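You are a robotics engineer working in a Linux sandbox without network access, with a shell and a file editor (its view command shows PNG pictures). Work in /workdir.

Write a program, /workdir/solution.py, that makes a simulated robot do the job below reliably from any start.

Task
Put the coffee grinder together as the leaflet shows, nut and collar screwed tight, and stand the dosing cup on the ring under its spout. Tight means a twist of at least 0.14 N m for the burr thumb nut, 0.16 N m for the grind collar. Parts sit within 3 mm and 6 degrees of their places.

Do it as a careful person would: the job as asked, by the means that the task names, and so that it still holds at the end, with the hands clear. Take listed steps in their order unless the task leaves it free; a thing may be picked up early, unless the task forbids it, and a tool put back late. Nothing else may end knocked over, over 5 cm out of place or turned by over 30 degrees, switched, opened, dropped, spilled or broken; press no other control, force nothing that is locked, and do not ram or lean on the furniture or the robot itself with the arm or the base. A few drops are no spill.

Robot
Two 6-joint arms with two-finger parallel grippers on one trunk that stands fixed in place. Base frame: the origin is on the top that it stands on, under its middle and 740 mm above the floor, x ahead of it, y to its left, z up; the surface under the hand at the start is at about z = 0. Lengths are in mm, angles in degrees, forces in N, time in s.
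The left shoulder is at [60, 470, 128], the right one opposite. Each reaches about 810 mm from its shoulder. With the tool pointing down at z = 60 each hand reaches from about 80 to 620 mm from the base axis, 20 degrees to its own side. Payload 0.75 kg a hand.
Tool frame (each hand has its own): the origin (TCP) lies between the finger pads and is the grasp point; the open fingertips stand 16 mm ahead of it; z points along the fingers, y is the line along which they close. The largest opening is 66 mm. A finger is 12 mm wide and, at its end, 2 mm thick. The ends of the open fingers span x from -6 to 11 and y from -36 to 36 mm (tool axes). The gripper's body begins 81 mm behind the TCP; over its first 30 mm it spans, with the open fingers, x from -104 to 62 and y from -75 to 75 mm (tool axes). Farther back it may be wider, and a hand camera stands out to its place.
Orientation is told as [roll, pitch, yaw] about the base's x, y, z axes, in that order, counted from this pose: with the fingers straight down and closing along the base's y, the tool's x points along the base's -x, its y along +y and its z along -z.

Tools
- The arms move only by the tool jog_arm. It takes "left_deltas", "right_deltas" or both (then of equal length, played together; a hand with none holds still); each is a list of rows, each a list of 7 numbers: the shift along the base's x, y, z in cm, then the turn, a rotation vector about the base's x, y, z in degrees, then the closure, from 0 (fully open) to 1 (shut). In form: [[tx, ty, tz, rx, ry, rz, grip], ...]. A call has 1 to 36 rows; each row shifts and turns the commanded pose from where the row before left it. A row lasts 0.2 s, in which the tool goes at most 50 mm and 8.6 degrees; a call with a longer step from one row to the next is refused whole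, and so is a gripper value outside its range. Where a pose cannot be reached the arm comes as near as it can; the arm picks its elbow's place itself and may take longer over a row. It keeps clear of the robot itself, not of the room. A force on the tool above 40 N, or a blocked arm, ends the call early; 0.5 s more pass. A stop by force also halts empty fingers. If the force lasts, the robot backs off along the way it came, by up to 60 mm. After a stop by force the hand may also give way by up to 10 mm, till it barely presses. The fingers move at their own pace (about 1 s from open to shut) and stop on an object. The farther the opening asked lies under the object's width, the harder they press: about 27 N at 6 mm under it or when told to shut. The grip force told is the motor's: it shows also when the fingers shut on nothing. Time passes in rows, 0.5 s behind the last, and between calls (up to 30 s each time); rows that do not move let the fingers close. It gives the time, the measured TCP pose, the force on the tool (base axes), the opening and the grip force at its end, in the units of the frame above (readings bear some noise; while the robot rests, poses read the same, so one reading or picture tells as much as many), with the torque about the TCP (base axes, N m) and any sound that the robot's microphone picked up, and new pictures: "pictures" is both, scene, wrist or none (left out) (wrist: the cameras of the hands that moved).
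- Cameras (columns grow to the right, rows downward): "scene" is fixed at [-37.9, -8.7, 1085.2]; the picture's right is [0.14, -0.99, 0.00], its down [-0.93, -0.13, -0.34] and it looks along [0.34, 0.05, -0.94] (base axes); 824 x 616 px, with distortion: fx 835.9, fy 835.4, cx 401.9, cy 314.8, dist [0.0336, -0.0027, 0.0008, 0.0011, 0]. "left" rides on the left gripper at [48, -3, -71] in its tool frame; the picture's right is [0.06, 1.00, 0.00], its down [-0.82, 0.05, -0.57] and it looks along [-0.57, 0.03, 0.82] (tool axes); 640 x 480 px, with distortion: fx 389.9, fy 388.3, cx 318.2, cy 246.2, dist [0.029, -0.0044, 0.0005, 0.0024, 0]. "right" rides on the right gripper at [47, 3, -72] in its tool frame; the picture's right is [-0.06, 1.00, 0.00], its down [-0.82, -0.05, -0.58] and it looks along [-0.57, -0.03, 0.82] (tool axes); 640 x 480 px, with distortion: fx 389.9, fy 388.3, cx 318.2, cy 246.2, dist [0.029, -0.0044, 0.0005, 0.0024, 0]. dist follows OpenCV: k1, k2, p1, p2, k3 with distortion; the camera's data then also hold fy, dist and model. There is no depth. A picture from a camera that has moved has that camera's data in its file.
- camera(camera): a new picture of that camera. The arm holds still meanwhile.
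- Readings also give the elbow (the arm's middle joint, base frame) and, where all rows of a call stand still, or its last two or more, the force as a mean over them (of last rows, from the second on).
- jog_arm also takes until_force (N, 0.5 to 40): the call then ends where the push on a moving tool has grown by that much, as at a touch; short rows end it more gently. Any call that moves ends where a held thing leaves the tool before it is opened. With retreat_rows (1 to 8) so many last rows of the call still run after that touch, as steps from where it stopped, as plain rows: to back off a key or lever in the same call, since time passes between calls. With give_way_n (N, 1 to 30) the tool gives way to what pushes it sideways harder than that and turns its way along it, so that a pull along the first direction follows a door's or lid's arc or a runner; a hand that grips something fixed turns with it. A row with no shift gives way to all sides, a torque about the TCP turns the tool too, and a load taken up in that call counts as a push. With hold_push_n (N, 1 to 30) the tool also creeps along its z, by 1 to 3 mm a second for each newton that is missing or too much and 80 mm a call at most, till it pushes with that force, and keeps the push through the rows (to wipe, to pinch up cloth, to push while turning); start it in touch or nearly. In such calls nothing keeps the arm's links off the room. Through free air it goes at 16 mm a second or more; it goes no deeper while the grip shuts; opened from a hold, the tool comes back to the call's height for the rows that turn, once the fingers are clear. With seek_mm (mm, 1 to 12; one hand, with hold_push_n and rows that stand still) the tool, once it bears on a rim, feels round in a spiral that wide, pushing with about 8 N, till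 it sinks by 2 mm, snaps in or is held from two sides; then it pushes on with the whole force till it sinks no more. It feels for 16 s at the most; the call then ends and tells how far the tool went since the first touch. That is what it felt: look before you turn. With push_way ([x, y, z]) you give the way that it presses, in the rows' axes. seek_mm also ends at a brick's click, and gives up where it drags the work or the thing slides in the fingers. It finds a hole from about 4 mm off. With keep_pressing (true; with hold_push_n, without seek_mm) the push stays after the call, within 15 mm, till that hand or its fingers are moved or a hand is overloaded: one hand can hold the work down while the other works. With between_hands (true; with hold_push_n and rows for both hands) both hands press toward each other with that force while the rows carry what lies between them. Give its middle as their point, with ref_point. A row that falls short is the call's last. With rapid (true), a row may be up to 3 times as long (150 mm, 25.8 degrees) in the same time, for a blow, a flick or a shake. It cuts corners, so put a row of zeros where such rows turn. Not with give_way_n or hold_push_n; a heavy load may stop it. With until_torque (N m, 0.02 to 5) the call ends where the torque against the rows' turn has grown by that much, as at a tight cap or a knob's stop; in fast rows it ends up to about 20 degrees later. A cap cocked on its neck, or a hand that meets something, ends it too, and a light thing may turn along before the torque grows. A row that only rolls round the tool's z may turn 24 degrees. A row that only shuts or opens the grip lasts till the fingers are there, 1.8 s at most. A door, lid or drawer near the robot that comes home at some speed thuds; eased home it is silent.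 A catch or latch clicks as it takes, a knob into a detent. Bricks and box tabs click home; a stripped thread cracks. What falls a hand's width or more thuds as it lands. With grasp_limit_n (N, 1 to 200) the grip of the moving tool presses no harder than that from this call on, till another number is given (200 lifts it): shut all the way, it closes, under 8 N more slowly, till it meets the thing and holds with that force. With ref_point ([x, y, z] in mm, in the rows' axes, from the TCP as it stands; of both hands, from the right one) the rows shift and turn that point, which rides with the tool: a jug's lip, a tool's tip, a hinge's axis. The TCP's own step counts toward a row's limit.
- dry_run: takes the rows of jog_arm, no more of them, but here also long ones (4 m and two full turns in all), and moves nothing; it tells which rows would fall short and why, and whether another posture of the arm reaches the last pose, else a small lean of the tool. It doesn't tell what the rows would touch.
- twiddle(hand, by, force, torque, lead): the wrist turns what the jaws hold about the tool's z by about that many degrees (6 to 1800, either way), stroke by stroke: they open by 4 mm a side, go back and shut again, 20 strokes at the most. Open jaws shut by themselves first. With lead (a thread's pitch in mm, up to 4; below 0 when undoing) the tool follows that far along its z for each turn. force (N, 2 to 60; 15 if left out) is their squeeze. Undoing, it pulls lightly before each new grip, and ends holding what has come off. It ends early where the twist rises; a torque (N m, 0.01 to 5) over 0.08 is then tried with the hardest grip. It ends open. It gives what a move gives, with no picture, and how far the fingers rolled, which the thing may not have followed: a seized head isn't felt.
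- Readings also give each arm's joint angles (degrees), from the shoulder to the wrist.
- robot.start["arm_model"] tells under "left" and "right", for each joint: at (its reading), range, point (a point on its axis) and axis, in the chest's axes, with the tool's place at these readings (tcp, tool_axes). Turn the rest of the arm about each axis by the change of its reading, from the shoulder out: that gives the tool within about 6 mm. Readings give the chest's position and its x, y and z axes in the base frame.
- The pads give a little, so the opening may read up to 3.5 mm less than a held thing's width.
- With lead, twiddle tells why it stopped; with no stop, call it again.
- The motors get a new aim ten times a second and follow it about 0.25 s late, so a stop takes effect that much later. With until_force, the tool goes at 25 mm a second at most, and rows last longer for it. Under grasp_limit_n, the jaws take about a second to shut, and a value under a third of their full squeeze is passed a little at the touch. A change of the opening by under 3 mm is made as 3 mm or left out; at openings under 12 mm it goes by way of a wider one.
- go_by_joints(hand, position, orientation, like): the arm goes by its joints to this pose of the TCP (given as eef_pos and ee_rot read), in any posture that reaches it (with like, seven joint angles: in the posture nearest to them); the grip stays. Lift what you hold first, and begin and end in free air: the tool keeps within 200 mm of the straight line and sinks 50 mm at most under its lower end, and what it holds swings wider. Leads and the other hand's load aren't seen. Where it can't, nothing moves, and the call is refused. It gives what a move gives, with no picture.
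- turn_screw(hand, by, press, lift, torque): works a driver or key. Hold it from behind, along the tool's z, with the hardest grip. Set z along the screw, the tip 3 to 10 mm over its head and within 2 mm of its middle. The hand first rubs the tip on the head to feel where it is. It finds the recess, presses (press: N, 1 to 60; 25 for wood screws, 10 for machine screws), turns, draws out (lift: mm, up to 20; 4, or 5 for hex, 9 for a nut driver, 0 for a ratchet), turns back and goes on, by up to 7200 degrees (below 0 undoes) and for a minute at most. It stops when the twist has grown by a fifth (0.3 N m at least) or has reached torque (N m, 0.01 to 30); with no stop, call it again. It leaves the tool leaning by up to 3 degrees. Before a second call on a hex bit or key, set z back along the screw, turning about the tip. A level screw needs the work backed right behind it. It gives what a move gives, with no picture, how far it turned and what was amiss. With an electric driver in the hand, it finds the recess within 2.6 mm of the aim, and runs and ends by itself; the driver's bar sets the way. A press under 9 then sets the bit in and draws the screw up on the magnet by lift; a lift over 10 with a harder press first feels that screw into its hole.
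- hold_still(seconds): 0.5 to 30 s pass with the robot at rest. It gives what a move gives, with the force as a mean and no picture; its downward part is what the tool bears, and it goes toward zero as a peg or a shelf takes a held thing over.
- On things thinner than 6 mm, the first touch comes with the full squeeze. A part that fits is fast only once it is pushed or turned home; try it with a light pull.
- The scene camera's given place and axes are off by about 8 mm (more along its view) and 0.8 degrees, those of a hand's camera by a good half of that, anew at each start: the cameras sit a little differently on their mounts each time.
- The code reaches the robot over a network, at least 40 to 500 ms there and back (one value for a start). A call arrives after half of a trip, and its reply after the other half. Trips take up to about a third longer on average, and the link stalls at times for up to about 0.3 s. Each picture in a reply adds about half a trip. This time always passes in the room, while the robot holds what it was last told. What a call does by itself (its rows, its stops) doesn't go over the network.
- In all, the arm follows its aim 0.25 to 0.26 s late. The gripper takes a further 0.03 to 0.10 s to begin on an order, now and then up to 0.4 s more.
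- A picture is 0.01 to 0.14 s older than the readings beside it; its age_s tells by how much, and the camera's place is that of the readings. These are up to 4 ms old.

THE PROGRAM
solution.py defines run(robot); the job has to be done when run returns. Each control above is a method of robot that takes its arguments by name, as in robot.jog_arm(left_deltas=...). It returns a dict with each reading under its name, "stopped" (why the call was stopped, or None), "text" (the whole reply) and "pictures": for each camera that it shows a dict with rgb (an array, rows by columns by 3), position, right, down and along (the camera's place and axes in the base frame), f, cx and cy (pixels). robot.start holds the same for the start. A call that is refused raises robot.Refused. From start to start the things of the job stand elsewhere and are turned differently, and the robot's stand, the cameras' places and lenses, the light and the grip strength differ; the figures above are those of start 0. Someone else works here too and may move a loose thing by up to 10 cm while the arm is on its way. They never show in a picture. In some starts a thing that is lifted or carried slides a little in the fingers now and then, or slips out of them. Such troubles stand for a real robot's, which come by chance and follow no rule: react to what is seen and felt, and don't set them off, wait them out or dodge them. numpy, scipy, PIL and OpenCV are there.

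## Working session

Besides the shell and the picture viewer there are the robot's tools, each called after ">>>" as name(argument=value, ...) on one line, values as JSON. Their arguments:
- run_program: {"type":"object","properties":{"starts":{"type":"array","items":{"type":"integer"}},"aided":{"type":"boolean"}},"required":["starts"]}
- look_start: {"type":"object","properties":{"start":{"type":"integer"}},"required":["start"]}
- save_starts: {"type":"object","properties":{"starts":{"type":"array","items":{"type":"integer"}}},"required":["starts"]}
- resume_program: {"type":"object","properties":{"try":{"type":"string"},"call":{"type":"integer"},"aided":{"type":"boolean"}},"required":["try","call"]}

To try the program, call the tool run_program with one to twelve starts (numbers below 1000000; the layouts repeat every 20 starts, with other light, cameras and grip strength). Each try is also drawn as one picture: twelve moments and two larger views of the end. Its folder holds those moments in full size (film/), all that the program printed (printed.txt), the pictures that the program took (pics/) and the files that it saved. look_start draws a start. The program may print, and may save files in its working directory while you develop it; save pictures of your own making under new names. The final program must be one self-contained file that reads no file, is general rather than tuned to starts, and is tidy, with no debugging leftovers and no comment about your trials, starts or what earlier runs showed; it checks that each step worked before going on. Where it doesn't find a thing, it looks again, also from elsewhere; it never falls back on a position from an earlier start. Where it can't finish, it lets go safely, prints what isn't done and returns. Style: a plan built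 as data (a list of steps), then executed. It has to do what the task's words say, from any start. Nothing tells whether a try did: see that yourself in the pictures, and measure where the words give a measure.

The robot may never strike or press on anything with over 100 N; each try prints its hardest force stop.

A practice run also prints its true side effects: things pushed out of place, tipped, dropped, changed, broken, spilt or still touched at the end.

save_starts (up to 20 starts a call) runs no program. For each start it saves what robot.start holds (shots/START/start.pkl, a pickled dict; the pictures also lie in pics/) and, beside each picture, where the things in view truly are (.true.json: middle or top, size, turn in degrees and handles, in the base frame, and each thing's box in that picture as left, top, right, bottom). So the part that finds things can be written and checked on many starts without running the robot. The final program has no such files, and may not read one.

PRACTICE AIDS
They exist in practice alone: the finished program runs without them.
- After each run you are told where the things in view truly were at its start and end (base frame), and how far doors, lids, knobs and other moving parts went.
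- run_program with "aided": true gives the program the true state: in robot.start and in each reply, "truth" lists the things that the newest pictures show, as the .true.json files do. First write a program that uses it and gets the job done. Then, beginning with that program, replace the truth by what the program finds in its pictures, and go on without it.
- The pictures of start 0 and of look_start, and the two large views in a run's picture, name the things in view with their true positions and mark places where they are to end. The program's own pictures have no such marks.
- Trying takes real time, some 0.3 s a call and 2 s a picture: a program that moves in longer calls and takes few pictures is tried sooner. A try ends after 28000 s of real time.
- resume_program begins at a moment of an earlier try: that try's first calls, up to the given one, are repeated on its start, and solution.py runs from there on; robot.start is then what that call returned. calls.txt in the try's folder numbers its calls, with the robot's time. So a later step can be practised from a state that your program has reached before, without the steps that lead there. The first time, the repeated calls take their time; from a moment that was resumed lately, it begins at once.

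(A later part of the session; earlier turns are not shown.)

```bash
cd /workdir && cp dev/final_f.py solution.py && cat src/80_plan.py && cat src/70_skills.py
```

```text
# ---------------------------------------------------------------- the plan

@dataclass
class Step:
    task: str
    skill: object
    part: str = None
    details: tuple = ()


def pocket(index):
    return Seat(Grinder.POCKETS[index] + Grinder.POCKET_FLOOR * Z, Grinder.SEAT, Grinder.SEAT)


NUT_THREAD = Thread(Seat(168.3 * Z, Grinder.SHAFT_TOP, Grinder.SHAFT_TOP), end=161, pitch=1.25,
                    split=2, rise=.075, steps=9, grips=3)
COLLAR_THREAD = Thread(Seat(141.5 * Z, Grinder.SEAT, 176), end=137, pitch=1.5, split=3, rise=.19, steps=3, grips=2)
LID_SEAT = Seat(237.4 * Z, 244.5, 244.5)

PLAN = [
    Step("calibrate the cameras", wake),
    Step("find the grinder and its parts", take_stock),
    Step("put the first spring into its pocket", insert, "spring 1", (pocket(0),)),
    Step("put the second spring into its pocket", insert, "spring 2", (pocket(1),)),
    Step("put the third spring into its pocket", insert, "spring 3", (pocket(2),)),
    Step("slide the cone burr onto the shaft", insert, "cone burr",
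         (Seat(Grinder.FLOOR * Z, Grinder.SHAFT_TOP, Grinder.SHAFT_TOP),)),
    Step("screw the thumb nut tight on the shaft", screw_on, "thumb nut", (NUT_THREAD,)),
    Step("set the ring burr on the springs", insert, "ring burr", (Seat(139 * Z, Grinder.SEAT, 176),)),
    Step("screw the collar tight over the ring burr", screw_on, "collar", (COLLAR_THREAD,)),
    Step("put the hopper into the collar", insert, "hopper", (Seat(176.6 * Z, 188.5, 188.5),)),
    Step("put the lid on the hopper", insert, "lid", (LID_SEAT,)),
    Step("stand the cup on the ring under the spout", stand_cup, "cup"),
    Step("see that the lid is still on the hopper", keep_lid_on, "lid", (LID_SEAT,)),
]


def perform(cell, step, tries=9):
    """Carries out a step, with new tries after mishaps; returns the last trouble, or None."""
    part = [cell.world.single_out(step.part)] if step.part else []
    for attempt in range(tries):
        try:
            note("==", step.task, "t", cell.reply["t"])
            regain(cell)
            for arm in cell.arms.values():
                if arm.load and (arm.load not in part or attempt % 3 == 2):
                    set_down(arm, arm.load)
            if part:
                recover_place(cell, cell.world.grinder)
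            step.skill(cell, *part, *step.details)
            return None
        except MISHAPS as trouble:
            note("TROUBLE", trouble, "" if isinstance(trouble, Trouble) else traceback.format_exc())
            last = trouble
    return last


def clear_hands(cell):
    """Sets down whatever is still held, and takes both arms to rest."""
    regain(cell)
    for arm in cell.arms.values():
        with suppress(*MISHAPS):
            if arm.load:
                set_down(arm, arm.load)
        with suppress(*MISHAPS):
            arm.rest()


def run(robot):
    cell = Cell(robot)
    for number, step in enumerate(PLAN):
        trouble = perform(cell, step)
        if trouble:
            print(f"Not done, as {trouble}: " + "; ".join(step.task for step in PLAN[number:]))
            break
    else:
        print("The grinder is assembled and the cup stands under its spout.")
    clear_hands(cell)


# ---------------------------------------------------------------- looking

SURVEY = [((260, 380), -10, -10), ((440, 470), -150, 0), ((440, 470), -70, 0), ((370, 180), 60, 0),
          ((370, 180), -15, 0), ((370, 180), -90, 0), ((260, 120), -200, 0), ((110, 240), -30, -10),
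          ((110, 240), -80, -10)]


def wake(cell):
    """Takes both arms to rest, and learns from its own fingers how each camera is mounted."""
    for arm in cell.arms.values():
        drawn_in = np.r_[arm.q[0], RESTING[arm.hand][1:]]
        arm.command(drawn_in)
        arm.move([drawn_in, RESTING[arm.hand]])
    for arm in cell.arms.values():
        place = Place(Fingers(0), np.eye(4), spread(.02, .02, .02, .02), hand=arm.hand)
        for opening, depths in ((FULL_OPENING, (-12, -6, 0, 6, 12)), (20, (0,))):
            arm.set_opening(opening)
            picture = cell.snapshot(arm)
            seen, covariance = cell.world.expect(picture, place)
            fit = locate(picture, Fingers(arm.opening), [shift(d * Z) @ seen for d in depths], covariance, keep=5)
            note("  fingers", arm.hand, fit and fit.support)
            if fit and fit.support > .45:
                cell.world.record(picture, place, fit)
                cell.world.adjust()
        arm.set_opening(FULL_OPENING)


def survey(cell, twist):
    """Pictures of the whole table; the twist varies the views."""
    pictures = []
    for arm in cell.arms.values():
        arm.other.rest()
        side = SIDE[arm.hand]
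        for (x, y), yaw, tilt in SURVEY:
            postures = [arm.rig.joints(tool_pose([x, y * side, z], (yaw + twist) * side, tilt)) for z in (320, 370)]
            for q in [q for q in postures if comfort(q) >= 0 and arm.room().clearance(q)[0] > 30][:1]:
                arm.travel(q)
                pictures.append(cell.picture(arm))
        arm.rest()
    return pictures


def picture_from(arm, target, distance, yaw, tilt):
    """A picture of a target from near this view, or None if the arm finds no such view."""
    q = viewpoint(arm, target, distance, yaw, tilt)
    if q is None:
        return None
    arm.travel(q)
    return arm.cell.picture(arm)


def view(arm, things, target, distance, yaw, tilt):
    """Looks at things from near this view; tells for each whether it shows."""
    picture = picture_from(arm, target, distance, yaw, tilt)
    return [picture and arm.cell.world.follow(picture, thing) for thing in things]


def pictures_around(cell, spot, distance, height=0, tilt=0):
    """Pictures of what is around a spot at this height over the table, from several sides."""
    pictures, nearest = [], min(norm(spot - rig.shoulder) for rig in cell.world.rigs.values())
    for arm in cell.arms.values():
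        heading = bearing(spot - arm.rig.shoulder)
        for turned in (-60, 0, 60) if norm(spot - arm.rig.shoulder) < max(400 + distance * 1.2, nearest + 50) else ():
            arm.other.rest()
            pictures.append(picture_from(arm, np.r_[spot[:2], height], distance, heading + turned, tilt))
    return list(filter(None, pictures))


def forget(thing, spot):
    note("  FORGET", thing.name, spot)
    thing.place, thing.last_spot = None, spot


def rule_out(thing):
    """Takes a thing off the map, and distrusts the spot from then on."""
    thing.misses += (thing.middle,)
    forget(thing, thing.middle)


def recover_place(cell, thing):
    """Seeks a thing that is not on the map: near where it last was, then all over the table."""
    if thing.place:
        return
    last = thing.last_spot
    searches = [(partial(pictures_around, cell, last, 330), 180)] * bool(last.any())
    searches += [(partial(survey, cell, twist), 1000) for twist in (20, -25)]
    for search, within in searches:
        pictures = search()
        for _ in range(3):
            if not find(cell.world, pictures, thing, last, within):
                break
            spot = thing.middle
            if find(cell.world, pictures_around(cell, spot, 190 + thing.shape.radius), thing, spot, 40):
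                note("  FOUND", thing.name, thing.middle, thing.place.pose[:3, 2], truth(cell, thing))
                return
            thing.misses += (spot,)
    raise Trouble(f"the {thing.name} is nowhere to be seen")


def review(cell):
    """Looks over the table again, and seeks the things that have been moved."""
    pictures = survey(cell, 0)
    for thing in on_table(cell.world):
        note("   backing", thing.name, backing(cell.world, pictures, thing, thing.place))
        if backing(cell.world, pictures, thing, thing.place) < .5:
            forget(thing, thing.middle)
    for thing in cell.world.things.values():
        with suppress(Trouble):
            recover_place(cell, thing)


def measure_grinder(cell):
    """Looks at the grinder from several sides with both cameras."""
    grinder, shown = cell.world.grinder, []
    for arm in cell.arms.values():
        arm.other.rest()
        for turned, distance, tilt in ((-45, 260, 20), (45, 260, 20), (0, 230, 40)):
            target = apply(grinder.place.pose, Grinder.SEAT * Z)
            shown += view(arm, [grinder], target, distance, bearing(target - arm.rig.shoulder) + turned, tilt)
    if not any(shown):
        forget(grinder, grinder.middle)
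        raise Trouble("the grinder is not where it was")


def take_stock(cell):
    """Maps the table, and the grinder from close by."""
    world = cell.world
    pictures = survey(cell, 0)
    if not find(world, pictures, world.grinder):
        pictures += survey(cell, 20)
    for thing in world.things.values():
        if not thing.place:
            find(world, pictures, thing)
    if not world.grinder.place:
        raise Trouble("the grinder is nowhere to be seen")
    find_wall(world, pictures)
    note("MAP", world.wall, [(t.name, t.place and t.place.pose[:2, 3].round()) for t in world.things.values()])
    del pictures
    for thing in world.things.values():
        if thing.width:
            recover_place(cell, thing)
    measure_grinder(cell)


# ---------------------------------------------------------------- taking and setting down

def scout(cell, arm, part, distance, yaw, tilt):
    """Looks at a part and its surroundings before the hand goes nearer; tells whether the part shows."""
    picture = picture_from(arm, part.middle, distance + part.width / 2, yaw, tilt)
    shown = picture and cell.world.follow(picture, part)
    if picture and part.reviews < 2 and disturbed(cell.world, picture, part):
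        note("DISTURBED", part.name, distance, "call", cell.robot.n)
        part.reviews += 1
        if arm.room().clearance(arm.rig.joints(shift(LIFT * Z) @ arm.tool))[0] > 15:
            arm.rise(LIFT)
        review(cell)
        raise Trouble(f"things have been moved near the {part.name}")
    return shown


def comes_loose(arm):
    """Pulls lightly upwards, and tells whether the hand gets anywhere."""
    before = arm.tool
    arm.push([arm.joints(shift(10 * Z) @ before)])
    return arm.tool[2, 3] > before[2, 3] + 3.5


def pick(cell, part, grasp):
    arm = grasp.arm
    arm.other.rest()
    arm.set_opening(FULL_OPENING)
    pose, fallen = grasp.on(part), not upright(part.place.pose)
    hover = shift(4 * fallen * Z)
    yaw, tilt = bearing(pose[:3, 1]) - 90, max(np.arcsin(pose[2, 0]) / -DEG, 0)
    side = np.sign((bearing(part.middle - arm.rig.shoulder) - yaw + 180) % 360 - 179.9)
    views = (300, yaw + 30 * side, 0), (190, yaw + 55 * side, tilt), (160, yaw, tilt)
    shown = [scout(cell, arm, part, *each) for each in views]
    there = any(shown[1:]) and shown[-1] is not False
    if there:
        arm.set_opening(grasp.opening)
        arm.approach(grasp.on(part))
        there = cell.look(arm, part) != [False]
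    if there:
        arm.glide(hover @ grasp.on(part))
        cell.look(arm, part)
        arm.settle(hover @ grasp.on(part), PINCH, .7, 1)
        if fallen:
            arm.push([arm.joints(grasp.on(part))])
        arm.set_opening(0, grasp_limit_n=part.squeeze)
        note("  grip", arm.opening, arm.reading("gripper_force"), truth(cell, part))
    if not (there and arm.grips(part)):
        arm.set_opening(grasp.opening)
        arm.withdraw()
        rule_out(part)
        raise Trouble(f"the {part.name} is not where it was")
    part.taken_from = part.place.pose @ grasp.stance
    part.hold(arm.hand, grasp.held(part), .6 + fallen, 1)
    cell.look(arm, part)
    if part.taken_from[2, 3] > 100 and not comes_loose(arm):
        let_go(arm, part)
        raise Trouble(f"the {part.name} is stuck on the grinder")
    arm.rise(LIFT)
    check_hold(arm, part)
    note("  held", arm.opening, truth(cell, part))


def check_hold(arm, part, *others):
    """Feels whether the part is still in the hand, and looks how it sits there."""
    if not arm.grips(part):
        raise Trouble(f"the {part.name} has slipped from the {arm.hand} hand")
    return arm.cell.look(arm, *others, part)


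def regain(cell):
    """After a mishap: notes what has left a hand."""
    for arm in cell.arms.values():
        part = arm.load
        if part and not arm.grips(part):
            forget(part, apply(arm.tool, PINCH))
            arm.set_opening(FULL_OPENING)


def let_go(arm, part, pressing=True):
    """Stops pressing, opens the fingers, leaving the part where it is, and backs the hand off."""
    pose, part.left_by = arm.tool @ part.place.pose, (arm, arm.q)
    if pressing:
        arm.push([arm.q])
    arm.set_opening(part.width + 7)
    part.put(pose, SEATED, LOOSE)
    arm.glide(arm.tool @ shift(-BACK * Z))


def set_down(arm, part):
    """Puts the held part on a free spot of the table, as nearly upright as the grip allows, or else back."""
    choices = *table_goals(arm.cell.world, part), [table_goal(part.taken_from)]
    options = (best_course(arm, part, inv(part.place.pose), goals) for goals in choices)
    course = next((course for effort, course in options if np.isfinite(effort)), None)
    if course is None:
        raise Trouble(f"there is no place to set the {part.name} down")
    high, low, spot = course.way
    note("SET DOWN", part.name, course.base.place.pose[:3, 3], course.base.place.pose[:3, 2])
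    arm.travel(arm.joints(course.tool(high)))
    check_hold(arm, part)
    course.glide(low, 2, 1.5)
    course.press(spot - 4 * unit(low))
    check_hold(arm, part)
    let_go(arm, part)
    if upright(course.base.place.pose):
        part.put(shift(part.place.pose[:3, 3] * (1, 1, 0)), spread(3, .2, .2, .01))
    else:
        arm.snags.append(arm.q)
        arm.withdraw()
        forget(part, part.middle)


def set_aside(cell, part, goals, makeshift):
    """Moves a part to a clear spot, and keeps it on the map; tells whether a hand could take it."""
    grasp = choose_grasp(cell, part, goals, makeshift)
    if grasp:
        note("MAKE ROOM", part.name, makeshift, grasp.opening - part.width - 18)
        part.times_moved += 1
        try:
            pick(cell, part, grasp)
            set_down(grasp.arm, part)
        finally:
            regain(cell)
            recover_place(cell, part)
    return bool(grasp)


def make_room(cell, part):
    """Sets aside a part that only a makeshift grasp reaches, or a part that crowds it.

    If neither can be done, the part is likely not where it seemed.
    """
    world = cell.world
    itself = [(part, goals, True) for goals in table_goals(world, part)]
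    others = [(other, next(table_goals(world, other)), False) for other in neighbours(world, part, 110) if other.width]
    moves = others + itself if upright(part.place.pose) else itself + others
    if not any(set_aside(cell, *move) for move in sorted(moves, key=lambda move: move[0].times_moved)):
        rule_out(part)
        raise Trouble(f"neither hand can take the {part.name}")


def fetch(cell, part, goals):
< truncated lines 368-375 >
                make_room(cell, part)
                continue
            pick(cell, part, grasp)
        arm = cell.arms[part.place.hand]
        effort, course = best_course(arm, part, inv(part.place.pose), goals)
        if np.isfinite(effort) and not part.righting:
            return course
        set_down(arm, part)
    raise Trouble(f"neither hand can bring the {part.name} to its place")


# ---------------------------------------------------------------- fitting parts

@dataclass
class Seat:
    """A part's place in the grinder's frame. Its foot passes a loose mouth, then the rim of the close fit."""
    foot: np.ndarray
    rim: float
    mouth: float

    def at(self, height):
        return np.r_[self.foot[:2], height]

    def goals(self, grinder, twist=0):
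        heights = (grinder.shape.height + 25, self.mouth + 7, self.foot[2])
        return [Goal(grinder, np.array([self.at(z) for z in heights]), twist)]


def jostle(thing):
    """Allows for a small slide of a thing that has been touched."""
    thing.put(thing.place.pose, spread(1, .01, .01, .5))


def line_up(cell, course, foot):
    """Holds a part over its place, measures it against the grinder with both cameras, and brings it near."""
    arm, part, grinder = course.arm, course.part, cell.world.grinder
    arm.other.rest()
    arm.travel(arm.joints(course.tool(course.way[0])))
    shown = check_hold(arm, part, grinder)[:1]
    target = apply(grinder.place.pose, (course.way[0] + foot) / 2)
    heading = bearing(target - arm.other.rig.shoulder)
    to_closing_line = (bearing(arm.tool[:3, 1]) - heading + 90) % 180 - 90
    arm.other.set_opening(FULL_OPENING)
    shown += view(arm.other, [grinder, part], target, 220, heading + to_closing_line / 2, 35)[:1]
    arm.other.rest()
    if not any(shown):
        forget(grinder, target)
        raise Trouble("the grinder is not where it was")
    course.glide(foot, 1.5, 2)
    check_hold(arm, part, grinder)
    note("  lined up", course.foot, shown, truth(cell, part))


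def feel_in(course):
    """Lets the robot feel for the opening that the part stands on."""
    arm = course.arm
    arm.play([arm.aim] * 10, hold_push_n=8, seek_mm=5, push_way=[0, 0, -1])
    arm.aim, arm.anchored = arm.lead(arm.q, 0), False
    note("   seek ->", course.foot, [l for l in arm.cell.reply["text"].split("\n") if not l.startswith(("left", "right", "chest", "t:"))])


def lower(cell, course, seat):
    """Works a part down into its seat. Where it stalls it is rubbed about, and at last the robot feels for the way."""
    arm, part, depth, stalls = course.arm, course.part, seat.foot[2], 0
    deep_enough = depth + np.clip((seat.rim - depth) / 3, 2.5, 5)
    line_up(cell, course, seat.at(seat.mouth + 7))
    course.glide(seat.at(seat.rim + 2.5), .45, 1)
    while (height := course.foot[2]) > (deep_enough if stalls else depth + 1) and stalls < 5:
        target = max(height - 7, depth - 3)
        if stalls:
            course.rub(seat.at(target - stalls), .7 * stalls)
        else:
            course.press(seat.at(target))
        if course.foot[2] > max((height + target) / 2, depth + 1):
            stalls += 1
            check_hold(arm, part)
    if course.foot[2] > deep_enough:
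        feel_in(course)
    check_hold(arm, part)
    jostle(cell.world.grinder)
    note("  lowered", course.foot, stalls, truth(cell, part))
    if course.foot[2] > deep_enough:
        arm.snags.append(arm.q)
        arm.rise(course.way[0][2] - course.foot[2])
        raise Trouble(f"the {part.name} does not go in")


def glances(arm, things, target):
    """Looks at things from where the hand is, then from other sides; yields what each picture shows."""
    yield arm.cell.look(arm, *things)
    for each, turned in product((arm, arm.other), (45, -45)):
        each.other.rest()
        each.set_opening(FULL_OPENING)
        yield view(each, things, target, 170, bearing(target - each.rig.shoulder) + turned, 25)


def sits(cell, part, foot):
    """Whether the map has a part at this place of the grinder."""
    placed = inv(cell.world.grinder.place.pose) @ part.place.pose
    note("  sits", part.name, placed[:3, 3] - foot, between(placed[:3, 2], Z), truth(cell, part))
    return not part.place.hand and norm(placed[:3, 3] - foot) < 2.8 and between(placed[:3, 2], Z) < 6


def confirm(cell, arm, part, foot):
    """Checks that a part sits at its place, and counts it to the grinder from then on."""
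    grinder = cell.world.grinder
    part.put(grinder.place.pose @ shift(foot), SEATED, None if isinstance(part.shape, Coil) else LOOSE)
    arm.set_opening(FULL_OPENING)
    seen = False
    for _, shown in glances(arm, [grinder, part], part.middle):
        if shown and sits(cell, part, foot):
            cell.world.count_to_grinder(part, foot)
            return
        seen = seen or shown
    if not seen:
        forget(part, part.middle)
    raise Trouble(f"the {part.name} does not sit right")


def insert(cell, part, seat):
    course = fetch(cell, part, seat.goals(cell.world.grinder))
    lower(cell, course, seat)
    let_go(course.arm, part)
    confirm(cell, course.arm, part, seat.foot)


def look_for_lid(cell, lid, seat):
    """Seeks the lid on the hopper: in its seat, or overturned on the rim."""
    world, grinder = cell.world, cell.world.grinder
    pictures = pictures_around(cell, grinder.place.pose[:3, 3], 190, seat.rim, 25)
    lid.place = None
    for picture in pictures:
        world.follow(picture, grinder)
    overturned = shift((seat.rim + LID_SHOULDER) * Z) @ turn(Y, 180)
    places = [Place(LID, grinder.place.pose @ shift(seat.foot), LOOSE)]
    places += [at_rest(lid, grinder.place.pose @ shift(spot) @ overturned)
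               for spot in (0 * Z, *circle(0 * Z, 12, 8)[:, :3])]
    merits = [backing(world, pictures, lid, place) for place in places]
    note("  LID", len(pictures), np.array(merits))
    if max(merits) > .55:
        lid.place = places[np.argmax(merits)]
        sight_in_all(world, pictures, lid)
    else:
        forget(lid, grinder.place.pose[:3, 3])


def keep_lid_on(cell, lid, seat):
    """The lid lies loose, so it is looked at once more, and put on again if it has come off."""
    if not lid.place or lid.middle[2] > Grinder.FLOOR:
        look_for_lid(cell, lid, seat)
    if not (lid.place and sits(cell, lid, seat.foot)):
        insert(cell, lid, seat)


# ---------------------------------------------------------------- screwing

@dataclass
class Thread:
    """A thread on the grinder's axis, whose last turns are made in steps split this finely.

    It is tight once, in so many grips, the twist has been up by rise (N m) over so many steps.
    """
    start: Seat
    end: float
    pitch: float
    split: int
    rise: float
    steps: int
    grips: int


FIRST_TURN, MOST_RISE = 96, .27


def start_thread(cell, part, thread):
    """Sets a part on its thread, gives it a first turn and pulls to see that it has caught."""
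    seat = thread.start
    course = fetch(cell, part, seat.goals(cell.world.grinder, FIRST_TURN))
    arm = course.arm
    if seat.rim - seat.foot[2] > 3:
        lower(cell, course, seat)
    else:
        line_up(cell, course, seat.at(seat.mouth + 7))
        course.glide(seat.at(seat.rim + 2.5), .45, 1)
        course.press(seat.foot - 3 * Z)
        course.rub(seat.foot - 3 * Z, 1.2)
    arm.anchor()
    foot = course.foot
    arm.push([arm.joints(course.tool(foot - 3 * Z, angle)) for angle in range(6, FIRST_TURN + 1, 6)])
    note("   turned", course.foot, arm.opening)
    course.spin -= FIRST_TURN
    course.press(course.foot + 10 * Z)
    jostle(cell.world.grinder)
    check_hold(arm, part)
    note("   pulled", course.foot, truth(cell, part))
    if course.foot[2] > seat.foot[2] + 3.5:
        arm.rise(course.way[0][2] - course.foot[2])
        raise Trouble(f"the {part.name} has not caught its thread")
    let_go(arm, part)
    part.put(cell.world.grinder.place.pose @ shift(seat.foot), SEATED, LOOSE)


def height_on_axis(cell, part):
    """How high a part sits on the grinder's axis; infinite if it is elsewhere."""
    if not part.place or part.place.hand:
        return np.inf
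    placed = inv(cell.world.grinder.place.pose) @ part.place.pose
    return placed[2, 3] if norm(placed[:2, 3]) < 4 and between(placed[:3, 2], Z) < 12 else np.inf


def take_up(cell, part, thread, stroke):
    """Takes a new grip on a part that is on its thread, at the start of a stroke."""
    arm, grinder = stroke.arm, cell.world.grinder
    jostle(grinder)
    part.put(grinder.place.pose @ shift(stroke.height * Z), SEATED, LOOSE)
    shown = cell.look(arm, grinder, part)[1]
    note("   ", truth(cell, part))
    if shown is not False and height_on_axis(cell, part) < thread.start.rim + 2:
        stroke.height = max(height_on_axis(cell, part), thread.end)
        arm.settle(stroke.tool(stroke.spins[0]), PINCH, .8, 1.2)
        arm.set_opening(0, grasp_limit_n=part.squeeze)
        if arm.grips(part):
            return
    arm.set_opening(part.width + 10)
    raise Trouble(f"the {part.name} is not on its thread")


def bites(stroke, thread, usual, rises, split):
    """Turns step by step, and stops where the twist has risen over its usual values."""
    for twist, easy in zip(stroke.twists(split), np.repeat(usual, split)):
        rises.append(twist - easy)
        if rises[-1] > MOST_RISE or sum(rises[-thread.steps:]) > thread.rise * thread.steps:
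            note("  BITE", np.array(rises[-thread.steps:]))
            rises.clear()
            return True
    note("  rises", np.array(rises[-len(usual) * split:]))
    return False


def tighten(cell, part, thread):
    """Turns a part down its thread, stroke by stroke, until it is tight."""
    stroke = best_stroke(cell, part, height_on_axis(cell, part), thread.end)
    arm, first, last = stroke.arm, *stroke.spins[[0, -1]]
    note("STROKE", arm.hand, between(stroke.grip[:3, 2], -Z), first - last)
    arm.other.rest()
    arm.set_opening(part.width + 10)
    arm.approach(stroke.tool(first))
    cell.look(arm, cell.world.grinder, part)
    arm.glide(stroke.tool(first))
    easy, rises, tight, sink = [list(stroke.twists())], [], 0, thread.pitch * (first - last) / 360
    for _ in range(int(2 * (stroke.height - thread.end) / sink) + 10):
        arm.move(stroke.postures(stroke.spin, first))
        take_up(cell, part, thread, stroke)
        left, usual = stroke.height - thread.end, np.median(easy, axis=0)
        if left < sink + 1.5:
            tight += bites(stroke, thread, usual, rises, thread.split) and left < sink + 1
        elif len(easy) > 2:
            arm.push(stroke.postures(first, last), 20)
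        elif not bites(stroke, thread, usual, rises, 1):
            easy.append(usual + rises[-len(usual):])
        note("  stroke", stroke.height, apply(inv(cell.world.grinder.place.pose) @ arm.tool, PINCH), arm.opening, arm.reading("gripper_force"), truth(cell, part))
        arm.set_opening(part.width + 10)
        if tight >= thread.grips and left < 1:
            jostle(cell.world.grinder)
            arm.glide(arm.tool @ shift(-BACK * Z))
            confirm(cell, arm, part, thread.end * Z)
            return
        stroke.height = max(stroke.height - sink, thread.end)
    raise Trouble(f"the {part.name} does not come tight")


def look_over(cell, part):
    """Measures the grinder anew, which may have slid, and then a part that should sit on its axis."""
    grinder = cell.world.grinder
    grinder.put(grinder.place.pose, 1.5 * SHOVED)
    measure_grinder(cell)
    part.put(grinder.place.pose @ shift(part.place.pose[2, 3] * Z), SEATED, LOOSE)
    if not any(shown for _, shown in glances(cell.arms["right"], [grinder, part], part.middle)):
        forget(part, part.middle)


def screw_on(cell, part, thread):
    if part.place and not part.place.hand and part.middle[2] > Grinder.FLOOR:
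        look_over(cell, part)
    if height_on_axis(cell, part) > thread.start.rim + 2:
        start_thread(cell, part, thread)
    tighten(cell, part, thread)


# ---------------------------------------------------------------- the cup

def cup_goals(cell, cup):
    """The ways in under the spout that are clear for the cup."""
    grinder, room = cell.world.grinder, planning_room(cell.arms["left"], cup, FULL_OPENING)
    over, ways = Grinder.RING + 5 * Z, []
    for side in (-Y, X, -X, unit(X - Y), unit(-X - Y)):
        way = np.array([over + 55 * side + 30 * Z, over + 55 * side, over + 28 * side, over, Grinder.RING])
        if room.distance(apply(grinder.place.pose, way[:3, None] + cup.shape.skin)).min() > 3:
            ways.append(way)
    return [Goal(grinder, way) for way in ways]


def off_ring(cell, cup):
    """How far the cup stands from the middle of the ring; infinite if it is not let go or not on the map."""
    if not (cup.left_by and cup.place) or cup.place.hand:
        return np.inf
    return norm((inv(cell.world.grinder.place.pose) @ cup.place.pose)[:2, 3] - Grinder.RING[:2])


def bring_cup(cell, cup):
    course = fetch(cell, cup, cup_goals(cell, cup))
    line_up(cell, course, course.way[1])
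    course.glide(course.way[-2], 1, 1.5)
    check_hold(course.arm, cup, cell.world.grinder)
    return course


def retake_cup(cell, cup):
    """Grips the cup just as it was let go, so that the errors of the arm cancel when it is shifted."""
    arm, q = cup.left_by
    pose = shift(-Z) @ arm.rig.tool(q)
    arm.other.rest()
    arm.set_opening(cup.width + 7)
    arm.approach(pose)
    arm.glide(pose @ shift(-10 * Z))
    arm.settle(pose, PINCH, .7, 1)
    arm.set_opening(0, grasp_limit_n=cup.squeeze)
    if not arm.grips(cup):
        arm.set_opening(cup.width + 7)
        arm.withdraw()
        rule_out(cup)
        raise Trouble("the cup is not where it was")
    cup.hold(arm.hand, inv(arm.tool) @ cup.place.pose, .6, 1)
    note("  retaken", arm.opening, truth(cell, cup))
    arm.rise(3.5)
    return Course(arm, cup, cell.world.grinder, None, 0)


def stand_cup(cell, cup):
    """Stands the cup on the ring and measures it against the ring from several sides. A new try shifts it."""
    grinder = cell.world.grinder
    course = retake_cup(cell, cup) if off_ring(cell, cup) < 15 else bring_cup(cell, cup)
    course.glide(Grinder.RING + 1.6 * Z, .45, .9)
    note("  settled", course.foot - Grinder.RING)
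    let_go(course.arm, cup, pressing=False)
    jostle(grinder)
    cup.put(grinder.place.pose @ shift(Grinder.RING), spread(3, .5, .2, .01), None)
    course.arm.set_opening(FULL_OPENING)
    sightings = 0
    for _, shown in glances(course.arm, [grinder, cup], cup.middle):
        note("  cup seen", _, shown, (inv(grinder.place.pose) @ cup.place.pose)[:3, 3] - Grinder.RING, truth(cell, cup))
        if (sightings := sightings + bool(shown)) == 3:
            break
    if not sightings:
        forget(cup, cup.middle)
    if off_ring(cell, cup) > 1.6:
        raise Trouble("the cup does not stand in the middle of the ring")
```

```bash
cd /workdir && cat src/55_finding.py src/40_world.py
```

```text
# ---------------------------------------------------------------- finding things

TABLE_DEPTH = 850
TABLE = (-.6, .4), (-.05, .05), (-.06, .06)
TABLE_IN_ANY_LIGHT = (-1.2, .8), (-.06, .1), (-.07, .07)
HIDDEN, OTHER, BARE, HIT = range(4)


def resting(shape, rest):
    """The pose of a shape that lies in this attitude on the table, with its middle over the origin."""
    skin = apply(rest, shape.skin)
    return shift(-np.r_[skin[:, :2].mean(0), 0 if upright(rest) else skin[:, 2].min() - .6]) @ rest


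def solids(world, *but):
    return FIXTURES + [(thing.shape, thing.place.pose) for thing in world.known(*but) if not thing.place.hand]


def uncovered(picture, view, covers):
    """The pixels that none of the (shape, pose) pairs covers."""
    shown = picture.free.copy()
    for skin in (apply(pose, shape.skin) for shape, pose in covers):
        picture.hide(shown, apply(view, np.vstack([skin, skin * (1, 1, 0)])), 1)
    shown[[0, -1]] = shown[:, [0, -1]] = 0
    return shown


class Search:
    """Looks over the table for the silhouette of a shape in a thing's colour, in several pictures at once."""

    def __init__(self, world, pictures, thing, shape):
        self.shape, self.views, self.wall = shape, [], world.wall
        self.middle, self.step = shape.skin.mean(0), .9 * shape.radius ** .5
        scales = np.linspace(.55, 1.45, 97)[np.random.default_rng(0).permutation(97)]
        self.probes = self.middle + scales[:, None] * (np.resize(shape.skin, (97, 3)) - self.middle)
        self.inner = scales < 1
        self.solids = solids(world, thing)
        for picture in pictures:
            view = inv(world.camera(picture))
            marks = np.where(picture.coloured(thing.colours), HIT, np.where(picture.coloured([TABLE]), BARE, OTHER))
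            self.views.append((picture, view, np.uint8(marks * uncovered(picture, view, self.solids))))

    def read(self, points, widen=0):
        """What each picture shows at the points."""
        for picture, view, marks in self.views:
            seen = apply(view, points)
            marks = cv2.dilate(marks, np.ones((widen, widen))) * (marks > 0) if widen else marks
            yield picture.read(marks, picture.project(seen)) * (seen[..., 2] > 60)

    def contrast(self, poses):
        """How much more of the colour lies inside the silhouette than around it, where the table should show."""
        points = np.float32(self.probes @ poses[:, :3, :3].swapaxes(1, 2) + poses[:, None, :3, 3])
        worth = np.where(self.inner[:, None], (0, 0, 0, 1), (0, -.4, 0, -1))
        total, seen = np.zeros((2,) + points.shape[:2])
        for marks in self.read(points):
            total, seen = total + worth[range(len(worth)), marks], seen + (marks != HIDDEN)
        return sum(total[:, part].sum(1) / (seen[:, part].sum(1) + 40) for part in (self.inner, ~self.inner))

    def polish(self, pose, twist):
        for share in (.6, .6, .3, .3, .15):
            pivot = shift(apply(pose, self.middle))
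            poses = np.array([pivot @ shift(self.step * (x * X + y * Y)) @ turn(Z, yaw * twist) @ inv(pivot) @ pose
                              for x, y, yaw in product((0, -share, share), repeat=3)])
            scores = self.contrast(poses)
            pose = poses[scores.argmax()]
        return scores.max(), pose

    def best(self, rests, count, around=0 * Z, within=np.inf):
        """The likeliest poses on the table near a spot, each with its contrast."""
        rests = np.array([resting(self.shape, rest) for rest in rests])
        height = np.mean([apply(rest, self.middle)[2] for rest in rests])
        area = (max(self.wall - TABLE_DEPTH + 15, -70), max(self.wall - 30, 660)), (-650, 650)
        spots = np.stack(np.meshgrid(*(np.arange(*span, self.step) for span in area), [height]), -1).reshape(-1, 3)
        spots = spots[norm((spots - around)[:, :2]) < within]
        marks = np.reshape(list(self.read(np.float32(spots), widen=int(2 * self.step))), (len(self.views), len(spots)))
        spots = spots[(marks == HIT).sum(0) > .4 * (marks != HIDDEN).sum(0) + .3]
        for shape, pose in self.solids:
            spots = spots[shape.distance(apply(inv(pose), spots)) > 0]
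        if not len(spots):
            return []
        poses = np.tile(rests, (len(spots), 1, 1, 1))
        poses[..., :2, 3] += spots[:, None, :2]
        scores = np.max([self.contrast(poses[:, k]) for k in range(0, len(rests), 1 + len(rests) // 3)], axis=0)
        poses = poses[np.argsort(-scores)[:150]].reshape(-1, 4, 4)
        scores, found = self.contrast(poses), []
        while len(found) < count and scores.max() > .05:
            pose = poses[scores.argmax()]
            found.append(self.polish(pose, 12))
            scores[norm(((poses - pose) @ np.r_[self.middle, 1])[:, :2]) < 1.5 * self.shape.radius] = 0
        return sorted(found, key=lambda entry: -entry[0])

    def fits_in(self, pose):
        skin = apply(pose, self.shape.skin)
        return all(shape.distance(apply(inv(where), skin)).min() > -4 for shape, where in self.solids)


def showing(world, pictures, thing, place):
    """The pictures in which enough of a thing would show, those with the most first."""
    counts = []
    for picture in pictures:
        seen = world.predict(picture.hand, picture.joints, place)[0]
        pixels = picture.project(apply(seen, thing.shape.skin))
        counts.append(picture.usable(pixels).mean() * (apply(seen, thing.shape.centre)[2] > 60))
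    return [pictures[i] for i in np.argsort(counts)[::-1] if counts[i] > .3]


def sight_in_all(world, pictures, thing):
    for picture in showing(world, pictures, thing, thing.place):
        if world.sight(picture, thing, least=.6) and thing.name == "grinder":
            world.adjust()
    world.adjust()


def find_grinder(world, pictures):
    grinder, body = world.grinder, Grinder.body
    for _, pose in Search(world, pictures, grinder, body).best(body.rests[:6], 1):
        poses = [shift(apply(pose, body.centre) * (1, 1, 0)) @ turn(Z, yaw) @ shift(-body.centre * (1, 1, 0))
                 for yaw in range(0, 360, 10)]
        places = [Place(grinder.shape, pose, spread(20, .2, .2, 8)) for pose in poses]
        for picture in showing(world, pictures, grinder, places[0]):
            guesses = [world.expect(picture, place)[0] for place in places]
            fit = locate(picture, grinder.shape, guesses, world.expect(picture, places[0])[1], keep=10)
            if fit and fit.support > .68 and fit.count > 150:
                pose = world.camera(picture) @ fit.pose
                grinder.put(shift(pose[:3, 3] * (1, 1, 0)) @ turn(Z, bearing(pose[:3, 0])), spread(40, .2, .2, 10))
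                world.record(picture, grinder.place, fit)
                world.adjust(3)
                sight_in_all(world, [other for other in pictures if other is not picture], grinder)
                return True
    return False


def find_wall(world, pictures):
    """The wall stands where the table ends."""
    depths = np.arange(560, 900, 5)
    spots = np.stack(np.meshgrid(np.arange(-400, 401, 20), depths, [0]), -1)[:, :, 0, [1, 0, 2]]
    marks = np.array(list(Search(world, pictures, world.grinder, Grinder.body).read(spots)))
    lead = np.cumsum((marks == BARE).sum((0, 2)) - (marks == OTHER).sum((0, 2)))
    world.wall = depths[lead.argmax()]


def at_rest(thing, pose):
    """A place on a level top, which leaves a thing free only to shift along it and turn on it."""
    if not thing.width:
        return Place(thing.shape, pose, np.array([8, 8, 4, 1 * DEG, 1 * DEG, 3 * DEG]))
    if upright(pose):
        return Place(thing.shape, pose, spread(4, .2, .2, .01))
    up = abs(pose[2, :3])
    sigma = np.r_[.1 + 4 * np.sqrt(1.0001 - up ** 2), (.3 + 8 * up[:2]) * DEG, 1e-4]
    return Place(thing.shape, pose, sigma, sigma)


def backing(world, pictures, thing, place):
    """How well the edges in the pictures bear out a place."""
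    fits = [fit for picture in showing(world, pictures, thing, place)[:5] if (fit := world.fit(picture, thing, place))]
    return sum(fit.support * fit.count for fit in fits) / (sum(fit.count for fit in fits) + 20)


def candidates(search, thing, around, within):
    """Poses at which a thing's colour shows, with their contrasts; a part within range may have fallen over."""
    shape = thing.shape
    if not thing.width:
        return search.best(shape.rests, 5, around, within)
    found = search.best(shape.rests[:1], 5, around, within)
    for contrast, pose in search.best(shape.rests[1:], 3, around, within) if np.isfinite(within) else ():
        spot = shift(apply(pose, search.middle) * (1, 1, 0))
        found += [(contrast, search.polish(spot @ resting(shape, rest), 0)[1]) for rest in shape.rests[1:]]
    return [(contrast, pose) for contrast, pose in found if search.fits_in(pose)]


def find(world, pictures, thing, around=0 * Z, within=np.inf):
    """Seeks a thing on the table, at its supposed place and within a range of a spot, and enters it in the map."""
    supposed, thing.place, verdicts = [thing.place.pose] if thing.place else [], None, []
    if thing.name == "grinder":
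        return find_grinder(world, pictures)
    search, axis = Search(world, pictures, thing, thing.shape), supposed[0][:3, 2] if supposed else Z
    poses = [(max(search.contrast(pose[None])[0], .2), pose) for pose in supposed]
    for contrast, pose in poses + candidates(search, thing, around, within):
        place = at_rest(thing, pose)
        merit = backing(world, pictures, thing, place) + contrast / 2
        misses = sum(norm(apply(pose, thing.shape.centre) - spot) < 12 for spot in thing.misses)
        if merit > .68 + .03 * misses ** 2 or not thing.width and contrast > .25:
            note("    ", thing.name, contrast, pose[:3, 3], pose[:3, 2], merit, misses)
            verdicts.append((merit - .1 * misses + .03 * pose[:3, 2] @ axis, place))
    if verdicts:
        thing.place = max(verdicts, key=itemgetter(0))[1]
        sight_in_all(world, pictures, thing)
    return bool(verdicts)


def on_table(world):
    """The small things that are loose on the table."""
    return [thing for thing in world.known() if not thing.place.hand and thing.middle[2] < 60]


def neighbours(world, part, within):
    others = sorted(on_table(world), key=lambda thing: norm(thing.middle - part.middle))
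    return [other for other in others if other is not part and norm(other.middle - part.middle) < within]


def disturbed(world, picture, part):
    """Whether a picture shows that a part's neighbour is gone, or something where the table should be bare."""
    fits = [world.fit(picture, other) for other in neighbours(world, part, 220)]
    around = np.vstack([circle(part.middle, radius, 36)[:, :3] for radius in (85, 170)])
    around = np.clip(around, (world.wall - TABLE_DEPTH + 60, -560, 0), (world.wall - 40, 560, 0))
    view, far = inv(world.camera(picture)), np.ones_like(picture.free)
    picture.hide(far, apply(view, around), 0)
    strange = uncovered(picture, view, solids(world)) > far | picture.coloured([TABLE_IN_ANY_LIGHT])
    return (any(fit and fit.support < .25 and fit.count > 40 for fit in fits)
            or cv2.erode(np.uint8(strange), np.ones((12, 12))).any())


# ---------------------------------------------------------------- the map

SHOVED, SEATED, LOOSE = spread(4, .01, .01, 2), spread(.7, 1, 1, .01), spread(3.5, 4, 5, .01)


class Place:
    """One stay of a thing: its pose in the world, or in the tool frame of the hand that holds it.

    sigma tells how well the pose was known at first, and drift how the thing may stray from it later.
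    """

    def __init__(self, shape, pose, sigma, drift=SHOVED, hand=None):
        self.shape, self.pose, self.expected = shape, pose, pose
        self.sigma, self.drift, self.hand, self.likeness = sigma, drift, hand, None


@dataclass(eq=False)
class Thing:
    """A thing with its colours. A part has handles, each a height and a width; a second one serves to right it."""
    name: str
    shape: object
    colours: list
    handles: tuple = ((0, 0),)
    squeeze: float = 200
    righting: bool = False
    place: Place = None
    last_spot: np.ndarray = field(default_factory=lambda: np.zeros(3))
    taken_from: np.ndarray = None
    left_by: tuple = None
    misses: tuple = ()
    reviews: int = 0
    times_moved: int = 0

    @property
    def pinch(self):
        return self.handles[self.righting][0]

    @property
    def width(self):
        return self.handles[self.righting][1]

    @property
    def middle(self):
        return apply(self.place.pose, self.shape.centre)

    def put(self, pose, sigma, drift=SHOVED, hand=None):
        self.place = Place(self.shape, pose, sigma, drift, hand)
        return self

    def hold(self, hand, pose, shift_sigma, pivot_sigma):
        self.put(pose, np.array([shift_sigma, .25, shift_sigma, .6 * DEG, pivot_sigma * DEG, 1e-4]), None, hand)


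def inventory():
    """The things, in the order in which they are sought. A colour bounds brightness, greenness and warmth."""
    red = (-2, 1), (-1, -.24), (.1, 1)
    white = (.15, 1), (-.16, -.05), (-.02, .12)
    pine = (-.2, 1), (-.15, -.02), (.13, .32)
    blue = (-2, 1), (-.3, .05), (-1, -.14)
    black = (-3, -.55), (-.2, -.01), (-.07, .07)
    oak = (-.6, 1), (-.15, -.01), (.17, .4)
    amber = (-1.1, -.25), (-.15, .01), (.08, .32)
    brass = (-1, 1), (.02, .4), (.2, .7)
    steel = (-.9, 1), (-.2, -.05), (-.06, .06)
    dim = (-2, -.22), (-.2, .04), (-.06, .06)
    return [
        Thing("grinder", Grinder(), [red]),
        Thing("leaflet", Leaflet(), [white]),
        Thing("ring burr", RING, [blue], [(25.5, 57.5)]),
        Thing("collar", COLLAR, [black], [(44.5, 57.5)]),
        Thing("lid", LID, [oak], [(19, 17.7), (4, 58)]),
        Thing("spring block", Box([0, 0, 8], [75, 22, 8], 1), [pine]),
        Thing("hopper", HOPPER, [amber], [(56, 57.5)], squeeze=15),
        Thing("cup", CUP, [steel], [(42, 54)], squeeze=15),
        Thing("thumb nut", NUT, [brass], [(8.5, 19.9)]),
        Thing("cone burr", CONE, [steel, dim], [(26, 17.7)]),
        *(Thing(f"spring {number}", SPRING, [steel], [(20, 9.6)]) for number in (1, 2, 3)),
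    ]


@dataclass
class Sight:
    hand: str
    joints: dict
    place: Place
    pose: np.ndarray
    rows: np.ndarray
    values: np.ndarray


class World:
    """The things and the rigs, adjusted together to everything that the cameras have seen."""
    JITTER = spread(.25, .25, .05, .05)

    def __init__(self):
        self.rigs = {hand: Rig(hand) for hand in SIDE}
        self.things, self.fitted, self.sights = {thing.name: thing for thing in inventory()}, {}, []
        self.slots = {hand: 18 * i + np.arange(18) for i, hand in enumerate(SIDE)}
        self.covariance = np.diag(np.tile(Rig.SIGMA, 2) ** 2)
        self.grinder, self.wall = self.things["grinder"], 640

    def count_to_grinder(self, part, foot):
        self.grinder.shape.add(part.shape, foot)
        self.fitted[part.name] = self.things.pop(part.name)

    def single_out(self, name):
        """The part of this name. The one that was last counted to the grinder then counts for itself again."""
        if name in self.fitted:
            self.grinder.shape.remove_last()
            self.things[name] = self.fitted.pop(name)
        return self.things[name]

    def pose(self, place, joints):
        return self.rigs[place.hand].tool(joints[place.hand]) @ place.pose if place.hand else place.pose

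    def camera(self, picture):
        rig = self.rigs[picture.hand]
        return rig.tool(picture.joints[picture.hand]) @ rig.mount

    def predict(self, hand, joints, place):
        """A place's pose in a camera's frame, and its slopes for the errors of both rigs."""
        rig, slopes = self.rigs[hand], np.zeros((6, 36))
        if place.hand == hand:
            seen = inv(rig.mount) @ place.pose
        else:
            pose, (tool, twists) = self.pose(place, joints), rig.twists(joints[hand])
            seen, into = inv(tool @ rig.mount) @ pose, adjoint(inv(pose))
            slopes[:, self.slots[hand][:12]] = -into @ twists
            if place.hand:
                slopes[:, self.slots[place.hand][:12]] = into @ self.rigs[place.hand].twists(joints[place.hand])[1]
        slopes[:, self.slots[hand][12:]] = -adjoint(inv(seen))
        return seen, slopes

    def noise(self, hand, place, seen):
        """What a single picture may differ by from the map, through the readings and the shape's flaws."""
        shape, flaw = place.shape, place.shape.flaw
        sizing = np.r_[shape.centre - inv(seen)[:3, 3], 0, 0, 0] * flaw / shape.widest
        jitter = adjoint(inv(seen)) * self.JITTER * (place.hand != hand)
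        misfit = adjoint(shift(shape.centre)) * spread(flaw / 1.5, flaw * 2, 70 * flaw / shape.radius, .1)
        return np.outer(sizing, sizing) + jitter @ jitter.T + misfit @ misfit.T

    def expect(self, picture, place):
        """Where a place should be in the camera's frame, with the covariance of that."""
        seen, slopes = self.predict(picture.hand, picture.joints, place)
        if place in self.slots:
            index, slopes = np.r_[:36, self.slots[place]], np.hstack([slopes, np.eye(6)])
            doubt = slopes @ self.covariance[np.ix_(index, index)] @ slopes.T
        else:
            doubt = slopes @ self.covariance[:36, :36] @ slopes.T + np.diag(place.sigma ** 2)
        return seen, 2 * doubt + self.noise(picture.hand, place, seen)

    def known(self, *but):
        return [thing for thing in self.things.values() if thing.place and thing not in but]

    def blockers(self, picture, but):
        view = inv(self.camera(picture))
        return [(thing.shape, view @ self.pose(thing.place, picture.joints)) for thing in self.known(but)]

    def record(self, picture, place, fit):
        noise = self.noise(picture.hand, place, fit.pose)
        whiten = np.linalg.inv(np.linalg.cholesky(np.eye(6) + fit.rows @ noise @ fit.rows.T))
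        self.sights.append(Sight(picture.hand, picture.joints, place, fit.pose,
                                 whiten @ fit.rows, whiten @ fit.values))
        if place not in self.slots:
            self.slots[place] = len(self.covariance) + np.arange(6)
            self.covariance = block_diag(self.covariance, np.diag(place.sigma ** 2))

    def adjust(self, rounds=2):
        """Robust Gauss-Newton steps over all rigs and places."""
        places = list(self.slots)[2:]
        weight = np.concatenate([Rig.SIGMA] * 2 + [place.sigma for place in places]) ** -2.
        for _ in range(rounds):
            departure = np.concatenate([rig.errors for rig in self.rigs.values()]
                                       + [log(inv(place.expected) @ place.pose) for place in places])
            normal, pull = np.diag(weight), -weight * departure
            for sight in self.sights:
                seen, slopes = self.predict(sight.hand, sight.joints, sight.place)
                miss = sight.values - sight.rows @ log(inv(sight.pose) @ seen)
                rows, index = sight.rows @ np.hstack([slopes, np.eye(6)]), np.r_[:36, self.slots[sight.place]]
                trust = 1 / np.sqrt(1 + miss @ miss / 9)
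                normal[np.ix_(index, index)] += trust * rows.T @ rows
                pull[index] += trust * rows.T @ miss
            self.covariance = np.linalg.inv(normal)
            step = self.covariance @ pull
            for hand, rig in self.rigs.items():
                rig.correct(rig.errors + step[self.slots[hand]])
            for place in places:
                place.pose = place.pose @ exp(step[self.slots[place]])

    def fit(self, picture, thing, place=None):
        """Fits a thing's edges near where it is expected; None if too little of it shows."""
        place = place or thing.place
        seen, covariance = self.expect(picture, place)
        if isinstance(thing.shape, Coil) and abs(self.pose(place, picture.joints)[2, 2]) < .3:
            picture = picture.hues
        return locate(picture, thing.shape, [seen], covariance, self.blockers(picture, thing))

    def sight(self, picture, thing, least=.5):
        """Enters a picture of a thing in the map; returns the fit, or None if there is no good one."""
        fit = self.fit(picture, thing)
        if fit is None or fit.support < least:
            return None
        self.record(picture, thing.place, fit)
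        return fit

    def follow(self, picture, thing):
        """Corrects the map by a picture of a thing. True: it shows; False: it is gone; None: no telling."""
        old = thing.place
        if old.hand == picture.hand:
            return self.follow_load(picture, thing)
        places = [old] if old.drift is None else [old, Place(thing.shape, old.pose, old.drift, old.drift)]
        options = [(fit, place) for place in places if (fit := self.fit(picture, thing, place))]
        note("     follow", picture.hand, thing.name, [(round(f.support, 2), round(f.surprise, 1), f.count) for f, _ in options])
        if not options:
            return None
        fit, place = max(options, key=lambda option: option[0].merit + .05 * (option[1] is old))
        if fit.support < .5:
            return None if fit.support > .36 or fit.count < 25 else False
        thing.place = place
        self.record(picture, place, fit)
        self.adjust(1 + (place is not old))
        note("       moved" if place is not old else "       same", log(inv(places[-1].expected) @ place.pose) / [1, 1, 1, DEG, DEG, DEG])
        return True

    def follow_load(self, picture, part):
        """Follows a part in the camera's own hand, where it looks the same for as long as it does not slide."""
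        old, steady = part.place, False
        if old.likeness:
            old.likeness.drop_hidden(self.blockers(picture, part))
        if old.likeness and len(old.likeness.points) > 50:
            slide, merit, unmoved = old.likeness.track(picture)
            steady = .12 < merit < unmoved + .1
            note("     track" if steady else "     SLID", part.name, slide, merit, unmoved)
            if not steady:
                doubt = .4 * norm(slide * (1, 1, .6, .2)) + 12 * max(.35 - merit, 0)
                motion = old.likeness.motions(slide[None] * (merit > .5))[0]
                part.hold(old.hand, old.pose @ motion, .5 + doubt, 1 + 2 * doubt)
        if not steady and not isinstance(part.shape, Coil) and self.sight(picture, part):
            self.adjust()
        seen = self.predict(picture.hand, picture.joints, part.place)[0]
        part.place.likeness = Likeness(picture, part.shape, seen, part.pinch * Z)
        return steady
```

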